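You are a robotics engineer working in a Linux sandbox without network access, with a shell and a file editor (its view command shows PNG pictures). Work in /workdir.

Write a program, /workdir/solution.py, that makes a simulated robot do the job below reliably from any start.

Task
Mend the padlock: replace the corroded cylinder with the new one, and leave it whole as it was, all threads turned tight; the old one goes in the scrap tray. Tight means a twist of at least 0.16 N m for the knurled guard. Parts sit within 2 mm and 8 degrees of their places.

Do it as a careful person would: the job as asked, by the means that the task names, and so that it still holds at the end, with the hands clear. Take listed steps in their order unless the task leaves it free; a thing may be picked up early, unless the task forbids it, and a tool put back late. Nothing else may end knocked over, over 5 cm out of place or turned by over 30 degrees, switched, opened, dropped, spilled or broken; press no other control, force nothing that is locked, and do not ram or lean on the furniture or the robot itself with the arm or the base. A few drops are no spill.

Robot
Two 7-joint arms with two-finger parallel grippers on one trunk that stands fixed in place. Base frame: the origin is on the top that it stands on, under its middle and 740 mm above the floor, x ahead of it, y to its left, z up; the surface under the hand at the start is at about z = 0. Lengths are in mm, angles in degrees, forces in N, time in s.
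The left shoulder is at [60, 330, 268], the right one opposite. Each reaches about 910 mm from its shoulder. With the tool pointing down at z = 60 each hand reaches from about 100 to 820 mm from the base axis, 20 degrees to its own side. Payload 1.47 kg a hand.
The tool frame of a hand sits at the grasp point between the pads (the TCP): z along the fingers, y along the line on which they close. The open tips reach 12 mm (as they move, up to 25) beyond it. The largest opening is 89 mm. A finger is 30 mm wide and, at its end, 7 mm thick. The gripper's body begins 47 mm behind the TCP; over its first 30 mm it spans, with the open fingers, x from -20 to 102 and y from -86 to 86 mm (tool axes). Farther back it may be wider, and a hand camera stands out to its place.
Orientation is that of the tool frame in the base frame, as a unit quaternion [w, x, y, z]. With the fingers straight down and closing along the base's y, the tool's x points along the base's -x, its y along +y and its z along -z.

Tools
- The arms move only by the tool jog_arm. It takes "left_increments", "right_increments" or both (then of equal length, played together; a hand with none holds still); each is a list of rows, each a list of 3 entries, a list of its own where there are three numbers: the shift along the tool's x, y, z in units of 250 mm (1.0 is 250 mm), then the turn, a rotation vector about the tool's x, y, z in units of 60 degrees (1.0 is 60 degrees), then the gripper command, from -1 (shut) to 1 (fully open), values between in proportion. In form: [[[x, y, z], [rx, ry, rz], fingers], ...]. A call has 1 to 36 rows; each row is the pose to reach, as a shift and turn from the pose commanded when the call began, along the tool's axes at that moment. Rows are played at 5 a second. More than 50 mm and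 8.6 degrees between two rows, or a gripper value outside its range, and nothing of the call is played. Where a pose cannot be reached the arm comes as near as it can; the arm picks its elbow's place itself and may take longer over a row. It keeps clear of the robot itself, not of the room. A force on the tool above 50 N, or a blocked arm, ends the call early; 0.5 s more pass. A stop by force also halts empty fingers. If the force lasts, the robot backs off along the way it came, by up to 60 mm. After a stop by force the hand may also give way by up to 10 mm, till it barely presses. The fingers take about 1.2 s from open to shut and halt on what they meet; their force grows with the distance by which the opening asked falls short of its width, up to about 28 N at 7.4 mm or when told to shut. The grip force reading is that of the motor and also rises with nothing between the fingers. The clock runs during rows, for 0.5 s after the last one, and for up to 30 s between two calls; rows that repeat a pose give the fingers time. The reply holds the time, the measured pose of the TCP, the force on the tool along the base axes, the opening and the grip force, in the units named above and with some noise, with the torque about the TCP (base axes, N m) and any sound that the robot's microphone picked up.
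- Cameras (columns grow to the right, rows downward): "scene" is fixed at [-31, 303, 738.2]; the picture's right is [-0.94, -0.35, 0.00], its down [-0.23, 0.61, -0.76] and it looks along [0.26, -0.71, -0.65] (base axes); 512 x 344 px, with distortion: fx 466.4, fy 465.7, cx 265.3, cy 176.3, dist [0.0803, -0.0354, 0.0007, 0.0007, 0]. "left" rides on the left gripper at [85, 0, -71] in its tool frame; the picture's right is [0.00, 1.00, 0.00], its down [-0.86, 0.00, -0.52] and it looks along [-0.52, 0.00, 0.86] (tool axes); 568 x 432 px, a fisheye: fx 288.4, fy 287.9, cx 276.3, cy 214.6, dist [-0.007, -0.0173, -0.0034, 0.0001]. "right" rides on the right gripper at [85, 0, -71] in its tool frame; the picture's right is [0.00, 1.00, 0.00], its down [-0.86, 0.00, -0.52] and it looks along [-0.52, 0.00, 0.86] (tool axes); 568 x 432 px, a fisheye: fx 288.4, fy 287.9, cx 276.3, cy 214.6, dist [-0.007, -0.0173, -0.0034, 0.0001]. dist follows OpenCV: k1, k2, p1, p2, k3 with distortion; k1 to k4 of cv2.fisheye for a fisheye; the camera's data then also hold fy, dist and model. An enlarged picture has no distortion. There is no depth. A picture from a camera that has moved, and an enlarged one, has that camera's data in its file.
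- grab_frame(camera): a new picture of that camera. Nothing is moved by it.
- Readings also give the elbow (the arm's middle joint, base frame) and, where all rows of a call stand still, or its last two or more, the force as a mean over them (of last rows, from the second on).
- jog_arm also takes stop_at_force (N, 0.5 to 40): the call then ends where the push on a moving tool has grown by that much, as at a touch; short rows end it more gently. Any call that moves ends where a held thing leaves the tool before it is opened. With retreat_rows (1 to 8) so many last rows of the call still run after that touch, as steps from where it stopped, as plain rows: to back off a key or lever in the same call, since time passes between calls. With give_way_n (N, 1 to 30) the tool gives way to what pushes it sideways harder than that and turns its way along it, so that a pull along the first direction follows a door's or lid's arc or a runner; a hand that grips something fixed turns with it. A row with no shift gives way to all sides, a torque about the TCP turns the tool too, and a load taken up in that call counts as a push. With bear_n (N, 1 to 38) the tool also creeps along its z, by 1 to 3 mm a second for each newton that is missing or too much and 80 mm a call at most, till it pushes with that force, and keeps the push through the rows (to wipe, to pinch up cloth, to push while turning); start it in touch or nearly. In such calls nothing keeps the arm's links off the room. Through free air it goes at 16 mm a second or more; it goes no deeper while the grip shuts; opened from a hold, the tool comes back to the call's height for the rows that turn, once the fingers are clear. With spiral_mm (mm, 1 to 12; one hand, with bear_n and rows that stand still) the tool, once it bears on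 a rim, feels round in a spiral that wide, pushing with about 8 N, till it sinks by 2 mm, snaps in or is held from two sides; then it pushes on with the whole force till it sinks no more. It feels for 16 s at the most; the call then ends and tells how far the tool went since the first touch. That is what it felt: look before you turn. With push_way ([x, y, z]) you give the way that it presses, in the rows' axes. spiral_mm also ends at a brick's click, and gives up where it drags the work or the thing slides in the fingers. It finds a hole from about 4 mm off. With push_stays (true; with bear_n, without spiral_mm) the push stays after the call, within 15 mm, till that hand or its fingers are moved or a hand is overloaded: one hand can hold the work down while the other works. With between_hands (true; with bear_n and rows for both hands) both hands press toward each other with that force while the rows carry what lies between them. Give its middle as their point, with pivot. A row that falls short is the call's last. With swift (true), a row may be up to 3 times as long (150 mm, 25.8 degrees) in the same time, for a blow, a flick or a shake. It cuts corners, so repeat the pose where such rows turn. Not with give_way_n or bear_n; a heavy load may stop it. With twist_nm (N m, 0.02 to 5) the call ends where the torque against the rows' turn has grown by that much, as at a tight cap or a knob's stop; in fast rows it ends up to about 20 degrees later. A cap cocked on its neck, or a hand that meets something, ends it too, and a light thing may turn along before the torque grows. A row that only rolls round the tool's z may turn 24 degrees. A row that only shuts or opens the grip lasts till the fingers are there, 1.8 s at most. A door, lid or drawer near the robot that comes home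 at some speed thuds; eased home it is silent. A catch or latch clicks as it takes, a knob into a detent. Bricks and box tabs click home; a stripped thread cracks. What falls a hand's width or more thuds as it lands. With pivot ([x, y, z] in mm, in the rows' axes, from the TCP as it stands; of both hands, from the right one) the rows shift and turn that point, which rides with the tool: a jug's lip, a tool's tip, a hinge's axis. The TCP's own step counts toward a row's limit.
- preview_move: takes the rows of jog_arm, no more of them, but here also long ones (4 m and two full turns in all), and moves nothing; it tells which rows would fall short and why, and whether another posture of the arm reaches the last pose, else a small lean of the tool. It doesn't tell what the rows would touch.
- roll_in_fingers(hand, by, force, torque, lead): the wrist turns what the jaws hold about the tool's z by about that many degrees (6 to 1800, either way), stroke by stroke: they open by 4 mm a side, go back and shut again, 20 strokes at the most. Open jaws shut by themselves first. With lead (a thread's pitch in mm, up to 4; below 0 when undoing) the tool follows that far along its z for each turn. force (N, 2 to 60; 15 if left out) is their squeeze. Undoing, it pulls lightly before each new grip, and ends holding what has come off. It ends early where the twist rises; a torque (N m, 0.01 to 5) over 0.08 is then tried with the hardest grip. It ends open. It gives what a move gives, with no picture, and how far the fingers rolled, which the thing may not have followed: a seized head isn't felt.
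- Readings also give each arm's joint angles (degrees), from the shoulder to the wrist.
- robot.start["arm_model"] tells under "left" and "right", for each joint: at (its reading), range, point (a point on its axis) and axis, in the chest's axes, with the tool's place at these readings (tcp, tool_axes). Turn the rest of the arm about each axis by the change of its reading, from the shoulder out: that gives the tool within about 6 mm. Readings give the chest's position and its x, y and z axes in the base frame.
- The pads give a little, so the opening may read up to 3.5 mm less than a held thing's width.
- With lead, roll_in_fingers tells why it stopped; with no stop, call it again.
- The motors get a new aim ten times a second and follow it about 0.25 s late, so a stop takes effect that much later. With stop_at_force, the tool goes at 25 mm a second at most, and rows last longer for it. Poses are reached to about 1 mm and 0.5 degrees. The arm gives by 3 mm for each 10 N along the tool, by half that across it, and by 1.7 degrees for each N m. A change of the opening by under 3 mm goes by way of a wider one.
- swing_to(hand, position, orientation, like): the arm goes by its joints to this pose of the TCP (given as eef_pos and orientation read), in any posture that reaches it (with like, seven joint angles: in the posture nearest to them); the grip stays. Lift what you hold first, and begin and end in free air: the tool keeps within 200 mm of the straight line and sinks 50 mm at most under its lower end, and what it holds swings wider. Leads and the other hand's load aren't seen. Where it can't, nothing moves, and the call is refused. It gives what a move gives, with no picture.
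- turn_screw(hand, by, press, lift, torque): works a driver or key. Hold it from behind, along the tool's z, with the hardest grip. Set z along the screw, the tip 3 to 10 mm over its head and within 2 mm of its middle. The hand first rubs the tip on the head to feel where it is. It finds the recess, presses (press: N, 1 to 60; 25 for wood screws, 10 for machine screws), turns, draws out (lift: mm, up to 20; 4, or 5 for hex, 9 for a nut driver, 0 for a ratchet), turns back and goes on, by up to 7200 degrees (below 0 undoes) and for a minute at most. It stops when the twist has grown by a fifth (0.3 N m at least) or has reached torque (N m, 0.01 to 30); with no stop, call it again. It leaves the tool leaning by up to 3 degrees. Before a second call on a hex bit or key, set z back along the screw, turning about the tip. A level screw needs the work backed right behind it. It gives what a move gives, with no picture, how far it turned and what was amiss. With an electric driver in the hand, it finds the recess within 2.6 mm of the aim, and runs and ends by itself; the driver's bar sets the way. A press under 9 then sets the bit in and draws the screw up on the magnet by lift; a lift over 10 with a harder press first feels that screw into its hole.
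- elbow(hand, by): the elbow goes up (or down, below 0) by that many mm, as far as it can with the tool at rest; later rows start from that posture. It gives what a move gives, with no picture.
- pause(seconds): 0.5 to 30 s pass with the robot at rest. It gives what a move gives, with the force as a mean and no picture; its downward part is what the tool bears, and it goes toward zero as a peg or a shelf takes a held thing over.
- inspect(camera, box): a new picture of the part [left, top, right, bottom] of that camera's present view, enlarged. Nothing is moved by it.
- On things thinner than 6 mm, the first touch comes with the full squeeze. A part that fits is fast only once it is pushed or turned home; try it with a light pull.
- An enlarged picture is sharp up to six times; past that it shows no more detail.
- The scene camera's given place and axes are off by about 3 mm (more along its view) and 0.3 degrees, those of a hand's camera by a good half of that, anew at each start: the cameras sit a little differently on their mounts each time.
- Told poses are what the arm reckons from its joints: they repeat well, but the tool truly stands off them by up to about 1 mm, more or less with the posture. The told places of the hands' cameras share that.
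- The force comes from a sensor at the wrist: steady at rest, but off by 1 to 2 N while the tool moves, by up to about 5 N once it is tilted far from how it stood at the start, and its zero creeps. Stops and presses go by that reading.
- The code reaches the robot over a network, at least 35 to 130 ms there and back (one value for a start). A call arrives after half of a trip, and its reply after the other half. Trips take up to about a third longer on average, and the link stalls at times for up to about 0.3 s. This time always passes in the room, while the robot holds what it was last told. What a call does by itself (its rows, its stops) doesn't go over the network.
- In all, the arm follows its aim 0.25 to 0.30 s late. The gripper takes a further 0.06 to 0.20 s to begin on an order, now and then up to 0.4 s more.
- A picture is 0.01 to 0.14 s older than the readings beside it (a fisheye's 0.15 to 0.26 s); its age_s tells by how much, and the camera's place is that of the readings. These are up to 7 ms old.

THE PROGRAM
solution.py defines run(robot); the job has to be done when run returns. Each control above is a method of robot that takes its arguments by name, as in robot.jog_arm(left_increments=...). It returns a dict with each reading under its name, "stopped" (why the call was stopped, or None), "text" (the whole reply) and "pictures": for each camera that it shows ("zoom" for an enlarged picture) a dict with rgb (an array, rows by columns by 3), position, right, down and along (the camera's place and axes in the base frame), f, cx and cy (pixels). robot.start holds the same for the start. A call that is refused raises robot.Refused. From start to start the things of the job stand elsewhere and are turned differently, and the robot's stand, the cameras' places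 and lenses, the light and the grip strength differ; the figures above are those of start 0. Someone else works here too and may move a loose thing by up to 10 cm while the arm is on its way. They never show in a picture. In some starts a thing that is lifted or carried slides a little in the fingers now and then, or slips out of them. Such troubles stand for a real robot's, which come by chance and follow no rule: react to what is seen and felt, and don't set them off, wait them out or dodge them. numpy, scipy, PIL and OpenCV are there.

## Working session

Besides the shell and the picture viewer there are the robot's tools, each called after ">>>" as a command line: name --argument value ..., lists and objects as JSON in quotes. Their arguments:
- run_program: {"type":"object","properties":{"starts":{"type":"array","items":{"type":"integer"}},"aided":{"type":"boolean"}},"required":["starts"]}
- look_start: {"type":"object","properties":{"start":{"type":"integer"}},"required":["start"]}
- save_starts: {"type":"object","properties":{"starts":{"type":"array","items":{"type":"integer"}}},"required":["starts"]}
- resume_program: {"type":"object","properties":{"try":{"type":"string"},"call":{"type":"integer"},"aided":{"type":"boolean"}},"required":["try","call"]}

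Start 0 reads:
time_s: 0.0
left_eef_pos: [315.4, -56.3, 381.6]
left_orientation: [0.0, 0.0, 1.0, 0.0]
left_ft_force: [0.0, 0.0, 0.0]
left_ft_torque: [0.0, 0.0, 0.0]
left_grip_width: 88.8
left_grasp_force: 0.1
left_joint angles: [45.2, -2.1, 11.0, 94.0, 0.4, 88.0, -123.8]
left_elbow: [82.0, 293.9, 563.1]
right_eef_pos: [365.7, -509.6, 309.9]
right_orientation: [0.001, 0.0, 1.0, 0.0]
right_ft_force: [0.0, 0.0, 0.0]
right_ft_torque: [0.0, 0.0, 0.0]
right_grip_width: 88.8
right_grasp_force: 0.0
right_joint angles: [-58.1, -26.6, 22.2, 126.9, 10.0, 78.1, 139.9]
right_elbow: [30.0, -245.1, 552.0]
chest position: [0.1, -0.2, 268.0]
chest axes: [[1.0, 0.0, 0.0], [0.0, 1.0, 0.0], [0.0, 0.0, 1.0]]
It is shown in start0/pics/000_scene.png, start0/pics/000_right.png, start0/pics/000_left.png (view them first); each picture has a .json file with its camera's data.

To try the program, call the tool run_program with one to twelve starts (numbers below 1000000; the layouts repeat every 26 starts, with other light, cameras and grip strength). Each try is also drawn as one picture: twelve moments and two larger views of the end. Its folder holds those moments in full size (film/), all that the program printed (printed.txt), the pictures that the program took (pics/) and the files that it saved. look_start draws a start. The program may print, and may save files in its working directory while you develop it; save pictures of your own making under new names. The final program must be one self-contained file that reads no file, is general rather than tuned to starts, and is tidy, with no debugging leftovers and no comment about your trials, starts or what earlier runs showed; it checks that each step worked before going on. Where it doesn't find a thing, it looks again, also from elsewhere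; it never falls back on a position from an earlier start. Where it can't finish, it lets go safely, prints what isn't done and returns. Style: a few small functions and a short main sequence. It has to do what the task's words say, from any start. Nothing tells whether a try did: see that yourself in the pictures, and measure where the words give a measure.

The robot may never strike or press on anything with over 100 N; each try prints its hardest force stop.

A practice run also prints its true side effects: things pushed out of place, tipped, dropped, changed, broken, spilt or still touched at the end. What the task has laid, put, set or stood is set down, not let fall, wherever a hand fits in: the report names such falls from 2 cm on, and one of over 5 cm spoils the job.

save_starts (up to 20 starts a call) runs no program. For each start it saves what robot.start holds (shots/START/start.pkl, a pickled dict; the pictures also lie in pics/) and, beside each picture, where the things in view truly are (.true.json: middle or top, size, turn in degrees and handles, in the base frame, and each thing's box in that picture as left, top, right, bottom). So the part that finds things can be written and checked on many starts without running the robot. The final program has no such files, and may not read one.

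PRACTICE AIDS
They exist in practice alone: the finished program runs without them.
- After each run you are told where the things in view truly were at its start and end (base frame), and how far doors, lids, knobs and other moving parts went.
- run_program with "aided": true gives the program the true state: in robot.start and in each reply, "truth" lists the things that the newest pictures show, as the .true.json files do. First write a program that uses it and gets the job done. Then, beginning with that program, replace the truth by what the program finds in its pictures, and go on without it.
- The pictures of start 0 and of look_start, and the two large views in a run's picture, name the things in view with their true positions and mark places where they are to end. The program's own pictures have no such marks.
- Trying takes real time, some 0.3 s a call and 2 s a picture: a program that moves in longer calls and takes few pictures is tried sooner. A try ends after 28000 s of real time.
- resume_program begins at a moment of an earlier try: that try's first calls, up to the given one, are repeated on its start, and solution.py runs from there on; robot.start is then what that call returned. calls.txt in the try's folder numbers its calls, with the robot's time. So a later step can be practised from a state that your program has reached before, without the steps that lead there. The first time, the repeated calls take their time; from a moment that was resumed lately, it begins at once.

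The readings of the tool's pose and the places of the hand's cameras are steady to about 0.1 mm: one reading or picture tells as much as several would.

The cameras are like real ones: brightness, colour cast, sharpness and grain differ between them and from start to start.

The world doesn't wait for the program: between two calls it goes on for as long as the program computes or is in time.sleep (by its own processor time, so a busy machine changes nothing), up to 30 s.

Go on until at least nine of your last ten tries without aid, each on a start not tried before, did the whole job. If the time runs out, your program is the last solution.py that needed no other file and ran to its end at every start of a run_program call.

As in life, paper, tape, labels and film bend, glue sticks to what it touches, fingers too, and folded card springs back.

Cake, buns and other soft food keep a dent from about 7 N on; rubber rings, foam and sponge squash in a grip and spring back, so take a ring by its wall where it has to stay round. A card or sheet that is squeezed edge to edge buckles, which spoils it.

```bash
cd /workdir; ls -laR . | head -50; cat start0/pics/*.json; nproc; python3 -V; pip list 2>/dev/null
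```

```text
.:
total 16
drwxr-xr-x  4 agent agent 4096 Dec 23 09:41 .
drwxr-xr-x 22 root  root  4096 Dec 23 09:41 ..
drwxr-xr-x  2 agent agent 4096 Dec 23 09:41 pics
drwxr-xr-x  3 agent agent 4096 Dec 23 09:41 start0

./pics:
total 8
drwxr-xr-x 2 agent agent 4096 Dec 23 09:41 .
drwxr-xr-x 4 agent agent 4096 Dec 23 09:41 ..

./start0:
total 12
drwxr-xr-x 3 agent agent 4096 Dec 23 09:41 .
drwxr-xr-x 4 agent agent 4096 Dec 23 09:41 ..
drwxr-xr-x 2 agent agent 4096 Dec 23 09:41 pics

./start0/pics:
total 952
drwxr-xr-x 2 agent agent   4096 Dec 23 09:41 .
drwxr-xr-x 3 agent agent   4096 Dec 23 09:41 ..
-rw-r--r-- 1 agent agent    270 Jan  1  1970 000_left.json
-rw-r--r-- 1 agent agent 372648 Jan  1  1970 000_left.png
-rw-r--r-- 1 agent agent    272 Jan  1  1970 000_right.json
-rw-r--r-- 1 agent agent 336496 Jan  1  1970 000_right.png
-rw-r--r-- 1 agent agent    274 Jan  1  1970 000_scene.json
-rw-r--r-- 1 agent agent 238660 Jan  1  1970 000_scene.png
{"position": [230.9, -56.8, 452.2], "right": [-0.0007, 1.0, -0.0002], "down": [0.8558, 0.0006, 0.5173], "along": [0.5173, 0.0002, -0.8558], "f": 288.4, "cx": 276.3, "cy": 214.6, "fy": 287.9, "dist": [-0.007, -0.0173, -0.0034, 0.0001], "model": "fisheye", "age_s": 0.229}{"position": [281.4, -511.2, 380.7], "right": [-0.0002, 1.0, -0.0006], "down": [0.8547, 0.0005, 0.5192], "along": [0.5192, -0.0004, -0.8547], "f": 288.4, "cx": 276.3, "cy": 214.6, "fy": 287.9, "dist": [-0.007, -0.0173, -0.0034, 0.0001], "model": "fisheye", "age_s": 0.231}{"position": [-31.0, 303.0, 738.2], "right": [-0.9367, -0.3502, 0.0], "down": [-0.2291, 0.6127, -0.7564], "along": [0.2649, -0.7085, -0.6541], "f": 466.4, "cx": 265.3, "cy": 176.3, "fy": 465.7, "dist": [0.0803, -0.0354, 0.0007, 0.0007, 0], "model": "radial", "age_s": 0.113}2
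Python 3.13.15
```

View /workdir/start0/pics/000_scene.png

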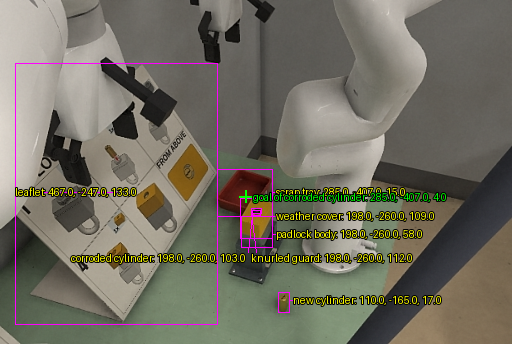

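View /workdir/start0/pics/000_right.png

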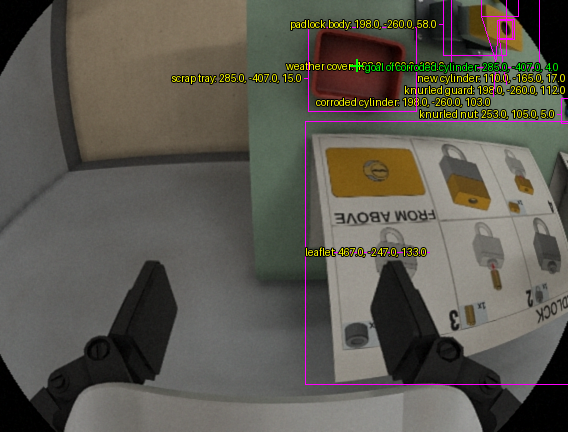

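View /workdir/start0/pics/000_left.png

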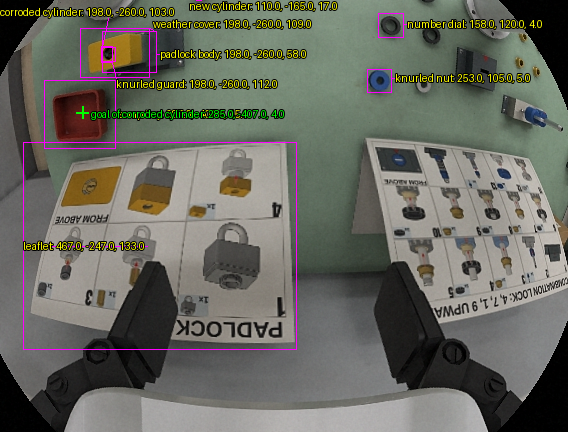

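>>> save_starts --starts '[0,1,2,3,4,5,6,7,8,9,10,11,12]'

```text
shots/0: start.pkl, pics/000_scene.true.json, pics/000_right.true.json, pics/000_left.true.json
shots/1: start.pkl, pics/000_scene.true.json, pics/000_right.true.json, pics/000_left.true.json
shots/2: start.pkl, pics/000_scene.true.json, pics/000_right.true.json, pics/000_left.true.json
shots/3: start.pkl, pics/000_scene.true.json, pics/000_right.true.json, pics/000_left.true.json
shots/4: start.pkl, pics/000_scene.true.json, pics/000_right.true.json, pics/000_left.true.json
shots/5: start.pkl, pics/000_scene.true.json, pics/000_right.true.json, pics/000_left.true.json
shots/6: start.pkl, pics/000_scene.true.json, pics/000_right.true.json, pics/000_left.true.json
shots/7: start.pkl, pics/000_scene.true.json, pics/000_right.true.json, pics/000_left.true.json
shots/8: start.pkl, pics/000_scene.true.json, pics/000_right.true.json, pics/000_left.true.json
shots/9: start.pkl, pics/000_scene.true.json, pics/000_right.true.json, pics/000_left.true.json
shots/10: start.pkl, pics/000_scene.true.json, pics/000_right.true.json, pics/000_left.true.json
shots/11: start.pkl, pics/000_scene.true.json, pics/000_right.true.json, pics/000_left.true.json
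shots/12: start.pkl, pics/000_scene.true.json, pics/000_right.true.json, pics/000_left.true.json
```

>>> look_start --start 1

```text
time_s: 0.0
left_eef_pos: [319.1, -27.8, 398.5]
left_orientation: [0.0, 0.0, 1.0, 0.0]
left_ft_force: [0.0, 0.0, 0.0]
left_ft_torque: [0.0, 0.0, 0.0]
left_grip_width: 88.8
left_grasp_force: 0.0
left_joint angles: [47.7, -5.6, 5.9, 95.0, 0.6, 90.5, -126.4]
left_elbow: [72.1, 308.9, 565.1]
right_eef_pos: [68.3, -730.4, 334.7]
right_orientation: [0.0, 0.0, 1.0, 0.0]
right_ft_force: [0.0, 0.0, 0.0]
right_ft_torque: [0.0, 0.0, 0.0]
right_grip_width: 88.8
right_grasp_force: 0.0
right_joint angles: [-87.4, -15.2, -1.2, 115.2, -0.3, 80.0, 91.5]
right_elbow: [58.0, -303.9, 565.1]
chest position: [0.0, -0.1, 268.0]
chest axes: [[1.0, -0.0002, 0.0], [0.0002, 1.0, 0.0], [0.0, 0.0, 1.0]]
pictures: runs/002_start1/pics/000_scene.png, runs/002_start1/pics/000_right.png, runs/002_start1/pics/000_left.png
```

>>> save_starts --starts '[13,14,15,16,17,18,19,20,21,22,23,24,25]'

```text
shots/13: start.pkl, pics/000_scene.true.json, pics/000_right.true.json, pics/000_left.true.json
shots/14: start.pkl, pics/000_scene.true.json, pics/000_right.true.json, pics/000_left.true.json
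shots/15: start.pkl, pics/000_scene.true.json, pics/000_right.true.json, pics/000_left.true.json
shots/16: start.pkl, pics/000_scene.true.json, pics/000_right.true.json, pics/000_left.true.json
shots/17: start.pkl, pics/000_scene.true.json, pics/000_right.true.json, pics/000_left.true.json
shots/18: start.pkl, pics/000_scene.true.json, pics/000_right.true.json, pics/000_left.true.json
shots/19: start.pkl, pics/000_scene.true.json, pics/000_right.true.json, pics/000_left.true.json
shots/20: start.pkl, pics/000_scene.true.json, pics/000_right.true.json, pics/000_left.true.json
shots/21: start.pkl, pics/000_scene.true.json, pics/000_right.true.json, pics/000_left.true.json
shots/22: start.pkl, pics/000_scene.true.json, pics/000_right.true.json, pics/000_left.true.json
shots/23: start.pkl, pics/000_scene.true.json, pics/000_right.true.json, pics/000_left.true.json
shots/24: start.pkl, pics/000_scene.true.json, pics/000_right.true.json, pics/000_left.true.json
shots/25: start.pkl, pics/000_scene.true.json, pics/000_right.true.json, pics/000_left.true.json
```

```bash
cd /workdir; ls shots/0 shots/0/pics; cat shots/0/pics/*.true.json; python3 -c "
import pickle
d=pickle.load(open('shots/0/start.pkl','rb'))
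for k,v in d.items():
    if k!='pictures': print(k,repr(v))
for k,v in d['pictures'].items():
    print(k,{a:(b if a!='rgb' else b.shape) for a,b in v.items()})
"
```

```text
shots/0:
pics
start.pkl

shots/0/pics:
000_left.json
000_left.png
000_left.true.json
000_right.json
000_right.png
000_right.true.json
000_scene.json
000_scene.png
000_scene.true.json
{"time_s": 0.0, "things": [{"name": "new cylinder", "centre": [110.0, -165.0, 17.0], "size": [20.0, 15.0, 34.0], "yaw": -114.0, "tilt": 0, "foot_top_z": [0.0, 34.0], "box": [189, -19, 213, -1]}, {"name": "knurled guard", "centre": [198.0, -260.0, 112.0], "size": [34.0, 34.0, 23.0], "yaw": -90.0, "tilt": 0, "foot_top_z": [100.0, 123.0], "box": [101, 46, 112, 62]}, {"name": "weather cover", "centre": [198.0, -260.0, 109.0], "size": [64.0, 40.0, 34.0], "yaw": -90.0, "tilt": 0, "foot_top_z": [92.0, 126.0], "box": [80, 28, 149, 77]}, {"name": "corroded cylinder", "centre": [198.0, -260.0, 103.0], "size": [20.0, 15.0, 34.0], "yaw": -90.0, "tilt": 0, "foot_top_z": [86.0, 120.0], "box": [102, 47, 115, 61]}, {"name": "scrap", "top": [285.0, -407.0, 4.0], "size": [104.0, 79.0], "yaw": -94.0}, {"name": "scrap tray", "centre": [285.0, -407.0, 15.0], "size": [110.0, 85.0, 30.0], "yaw": -94.0, "tilt": 0, "foot_top_z": [0.0, 30.0], "box": [44, 80, 115, 148]}, {"name": "leaflet", "centre": [467.0, -247.0, 133.0], "size": [420.0, 193.0, 265.0], "yaw": -88.0, "tilt": 0, "foot_top_z": [0.0, 265.0], "box": [23, 142, 296, 349]}, {"name": "padlock body", "centre": [198.0, -260.0, 58.0], "size": [64.0, 40.0, 99.0], "yaw": -90.0, "tilt": 0, "foot_top_z": [9.0, 108.0], "box": [102, 31, 156, 72]}, {"name": "knurled nut", "centre": [253.0, 105.0, 5.0], "size": [33.0, 33.0, 10.0], "yaw": -90.0, "tilt": 0, "foot_top_z": [0.0, 10.0], "box": [367,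 69, 391, 92]}, {"name": "number dial", "centre": [158.0, 120.0, 4.0], "size": [32.0, 32.0, 8.0], "yaw": 10.0, "tilt": 0, "foot_top_z": [0.0, 8.0], "box": [378, 13, 403, 37]}]}{"time_s": 0.0, "things": [{"name": "new cylinder", "centre": [110.0, -165.0, 17.0], "size": [20.0, 15.0, 34.0], "yaw": -114.0, "tilt": 0, "foot_top_z": [0.0, 34.0], "box": [481, -19, 518, 16]}, {"name": "knurled guard", "centre": [198.0, -260.0, 112.0], "size": [34.0, 34.0, 23.0], "yaw": -90.0, "tilt": 0, "foot_top_z": [100.0, 123.0], "box": [499, 19, 514, 39]}, {"name": "weather cover", "centre": [198.0, -260.0, 109.0], "size": [64.0, 40.0, 34.0], "yaw": -90.0, "tilt": 0, "foot_top_z": [92.0, 126.0], "box": [451, -12, 539, 67]}, {"name": "corroded cylinder", "centre": [198.0, -260.0, 103.0], "size": [20.0, 15.0, 34.0], "yaw": -90.0, "tilt": 0, "foot_top_z": [86.0, 120.0], "box": [497, 20, 512, 38]}, {"name": "scrap", "top": [285.0, -407.0, 4.0], "size": [104.0, 79.0], "yaw": -94.0}, {"name": "scrap tray", "centre": [285.0, -407.0, 15.0], "size": [110.0, 85.0, 30.0], "yaw": -94.0, "tilt": 0, "foot_top_z": [0.0, 30.0], "box": [308, 27, 416, 111]}, {"name": "leaflet", "centre": [467.0, -247.0, 133.0], "size": [420.0, 193.0, 265.0], "yaw": -88.0, "tilt": 0, "foot_top_z": [0.0, 265.0], "box": [305, 121, 586, 384]}, {"name": "padlock body", "centre": [198.0, -260.0, 58.0], "size": [64.0, 40.0, 99.0], "yaw": -90.0, "tilt": 0, "foot_top_z": [9.0, 108.0], "box": [443, -5, 506, 55]}, {"name": "knurled nut", "centre": [253.0, 105.0, 5.0], "size": [33.0, 33.0, 10.0], "yaw": -90.0, "tilt": 0, "foot_top_z": [0.0, 10.0], "box": [561, 98, 576, 123]}, {"name": "number dial", "centre": [158.0, 120.0, 4.0], "size": [32.0, 32.0, 8.0], "yaw": 10.0, "tilt": 0, "foot_top_z": [0.0, 8.0]}]}{"time_s": 0.0, "things": [{"name":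 "new cylinder", "centre": [110.0, -165.0, 17.0], "size": [20.0, 15.0, 34.0], "yaw": -114.0, "tilt": 0, "foot_top_z": [0.0, 34.0], "box": [278, 292, 289, 312]}, {"name": "knurled guard", "centre": [198.0, -260.0, 112.0], "size": [34.0, 34.0, 23.0], "yaw": -90.0, "tilt": 0, "foot_top_z": [100.0, 123.0], "box": [251, 208, 261, 213]}, {"name": "weather cover", "centre": [198.0, -260.0, 109.0], "size": [64.0, 40.0, 34.0], "yaw": -90.0, "tilt": 0, "foot_top_z": [92.0, 126.0], "box": [240, 198, 272, 238]}, {"name": "corroded cylinder", "centre": [198.0, -260.0, 103.0], "size": [20.0, 15.0, 34.0], "yaw": -90.0, "tilt": 0, "foot_top_z": [86.0, 120.0], "box": [252, 210, 260, 215]}, {"name": "scrap", "top": [285.0, -407.0, 4.0], "size": [104.0, 79.0], "yaw": -94.0}, {"name": "scrap tray", "centre": [285.0, -407.0, 15.0], "size": [110.0, 85.0, 30.0], "yaw": -94.0, "tilt": 0, "foot_top_z": [0.0, 30.0], "box": [217, 169, 272, 216]}, {"name": "leaflet", "centre": [467.0, -247.0, 133.0], "size": [420.0, 193.0, 265.0], "yaw": -88.0, "tilt": 0, "foot_top_z": [0.0, 265.0], "box": [15, 63, 217, 324]}, {"name": "padlock body", "centre": [198.0, -260.0, 58.0], "size": [64.0, 40.0, 99.0], "yaw": -90.0, "tilt": 0, "foot_top_z": [9.0, 108.0], "box": [241, 216, 272, 247]}, {"name": "knurled nut", "centre": [253.0, 105.0, 5.0], "size": [33.0, 33.0, 10.0], "yaw": -90.0, "tilt": 0, "foot_top_z": [0.0, 10.0]}, {"name": "number dial", "centre": [158.0, 120.0, 4.0], "size": [32.0, 32.0, 8.0], "yaw": 10.0, "tilt": 0, "foot_top_z": [0.0, 8.0]}]}stopped None
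text 'time_s: 0.0\nleft_eef_pos: [315.4, -56.3, 381.6]\nleft_orientation: [0.0, 0.0, 1.0, 0.0]\nleft_ft_force: [0.0, 0.0, 0.0]\nleft_ft_torque: [0.0, 0.0, 0.0]\nleft_grip_width: 88.8\nleft_grasp_force: 0.1\nleft_joint angles: [45.2, -2.1, 11.0, 94.0, 0.4, 88.0, -123.8]\nleft_elbow: [82.0, 293.9, 563.1]\nright_eef_pos: [365.7, -509.6, 309.9]\nright_orientation: [0.001, 0.0, 1.0, 0.0]\nright_ft_force: [0.0, 0.0, 0.0]\nright_ft_torque: [0.0, 0.0, 0.0]\nright_grip_width: 88.8\nright_grasp_force: 0.0\nright_joint angles: [-58.1, -26.6, 22.2, 126.9, 10.0, 78.1, 139.9]\nright_elbow: [30.0, -245.1, 552.0]\nchest position: [0.1, -0.2, 268.0]\nchest axes: [[1.0, 0.0, 0.0], [0.0, 1.0, 0.0], [0.0, 0.0, 1.0]]'
time_s 0.0
left_eef_pos [315.4, -56.3, 381.6]
left_orientation [0.0, 0.0, 1.0, 0.0]
left_ft_force [0.0, 0.0, 0.0]
left_ft_torque [0.0, 0.0, 0.0]
left_grip_width 88.8
left_grasp_force 0.1
left_joint angles [45.2, -2.1, 11.0, 94.0, 0.4, 88.0, -123.8]
left_elbow [82.0, 293.9, 563.1]
right_eef_pos [365.7, -509.6, 309.9]
right_orientation [0.001, 0.0, 1.0, 0.0]
right_ft_force [0.0, 0.0, 0.0]
right_ft_torque [0.0, 0.0, 0.0]
right_grip_width 88.8
right_grasp_force 0.0
right_joint angles [-58.1, -26.6, 22.2, 126.9, 10.0, 78.1, 139.9]
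right_elbow [30.0, -245.1, 552.0]
chest position [0.1, -0.2, 268.0]
chest axes [[1.0, 0.0, 0.0], [0.0, 1.0, 0.0], [0.0, 0.0, 1.0]]
arm_model {'left': {'at': [45.19, -2.05, 11.01, 93.99, 0.43, 88.04, -123.77], 'range': [[-175.0, 175.0], [-116.0, 118.0], [-175.0, 175.0], [-3.0, 181.0], [-175.0, 175.0], [-95.0, 178.0], [-175.0, 175.0]], 'point': [[60.0, 330.0, 0.0], [60.0, 330.0, 0.0], [52.6, 337.5, 292.8], [81.8, 293.8, 294.7], [273.3, 6.9, 360.3], [273.3, 6.9, 360.3], [315.6, -56.2, 263.3]], 'axis': [[0.0, 0.0, -1.0], [0.7095, 0.7047, 0.0], [0.0253, -0.0254, -0.9994], [0.8309, 0.5563, 0.0068], [-0.5562, 0.8303, 0.0345], [0.8308, 0.5566, -0.0006], [0.0007, 0.0001, 1.0]], 'slides': [False, False, False, False, False, False, False], 'tcp': [315.4, -56.2, 113.5], 'tool_axes': [[-1.0, -0.0008, 0.0007], [-0.0008, 1.0, -0.0001], [-0.0007, -0.0001, -1.0]]}, 'right': {'at': [-58.07, -26.63, 22.16, 126.86, 9.98, 78.15, 139.87], 'range': [[-175.0, 175.0], [-116.0, 118.0], [-175.0, 175.0], [-3.0, 181.0], [-175.0, 175.0], [-95.0, 178.0], [-175.0, 175.0]], 'point': [[60.0, -330.0, 0.0], [60.0, -330.0, 0.0], [-9.4, -218.5, 262.0], [30.3, -245.0, 283.7], [307.3, -460.8, 288.6], [307.3, -460.8, 288.6], [365.6, -509.8, 191.7]], 'axis': [[0.0, 0.0, 1.0], [0.8487, 0.5288, 0.0], [-0.237, 0.3804, 0.8939], [0.6077, 0.776, -0.1691], [0.7487, -0.6308, -0.204], [0.6444, 0.7647, 0.0006], [0.0015, -0.0004, -1.0]], 'slides': [False, False, False, False, False, False, False], 'tcp': [365.8, -509.9, 41.9], 'tool_axes': [[-1.0, -0.0002, -0.0015], [-0.0002, 1.0, -0.0004], [0.0015, -0.0004, -1.0]]}}
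scene {'position': array([-31. , 303. , 738.2]), 'right': array([-0.9367, -0.3502,  0.    ]), 'down': array([-0.2291,  0.6127, -0.7564]), 'along': array([ 0.2649, -0.7085, -0.6541]), 'f': 466.4, 'cx': 265.3, 'cy': 176.3, 'fy': 465.7, 'dist': array([ 0.0803, -0.0354,  0.0007,  0.0007,  0.    ]), 'model': 'radial', 'age_s': 0.113, 'rgb': (344, 512, 3)}
right {'position': array([ 281.4, -511.2,  380.7]), 'right': array([-2.e-04,  1.e+00, -6.e-04]), 'down': array([8.547e-01, 5.000e-04, 5.192e-01]), 'along': array([ 5.192e-01, -4.000e-04, -8.547e-01]), 'f': 288.4, 'cx': 276.3, 'cy': 214.6, 'fy': 287.9, 'dist': array([-0.007 , -0.0173, -0.0034,  0.0001]), 'model': 'fisheye', 'age_s': 0.231, 'rgb': (432, 568, 3)}
left {'position': array([230.9, -56.8, 452.2]), 'right': array([-7.e-04,  1.e+00, -2.e-04]), 'down': array([8.558e-01, 6.000e-04, 5.173e-01]), 'along': array([ 5.173e-01,  2.000e-04, -8.558e-01]), 'f': 288.4, 'cx': 276.3, 'cy': 214.6, 'fy': 287.9, 'dist': array([-0.007 , -0.0173, -0.0034,  0.0001]), 'model': 'fisheye', 'age_s': 0.229, 'rgb': (432, 568, 3)}
```

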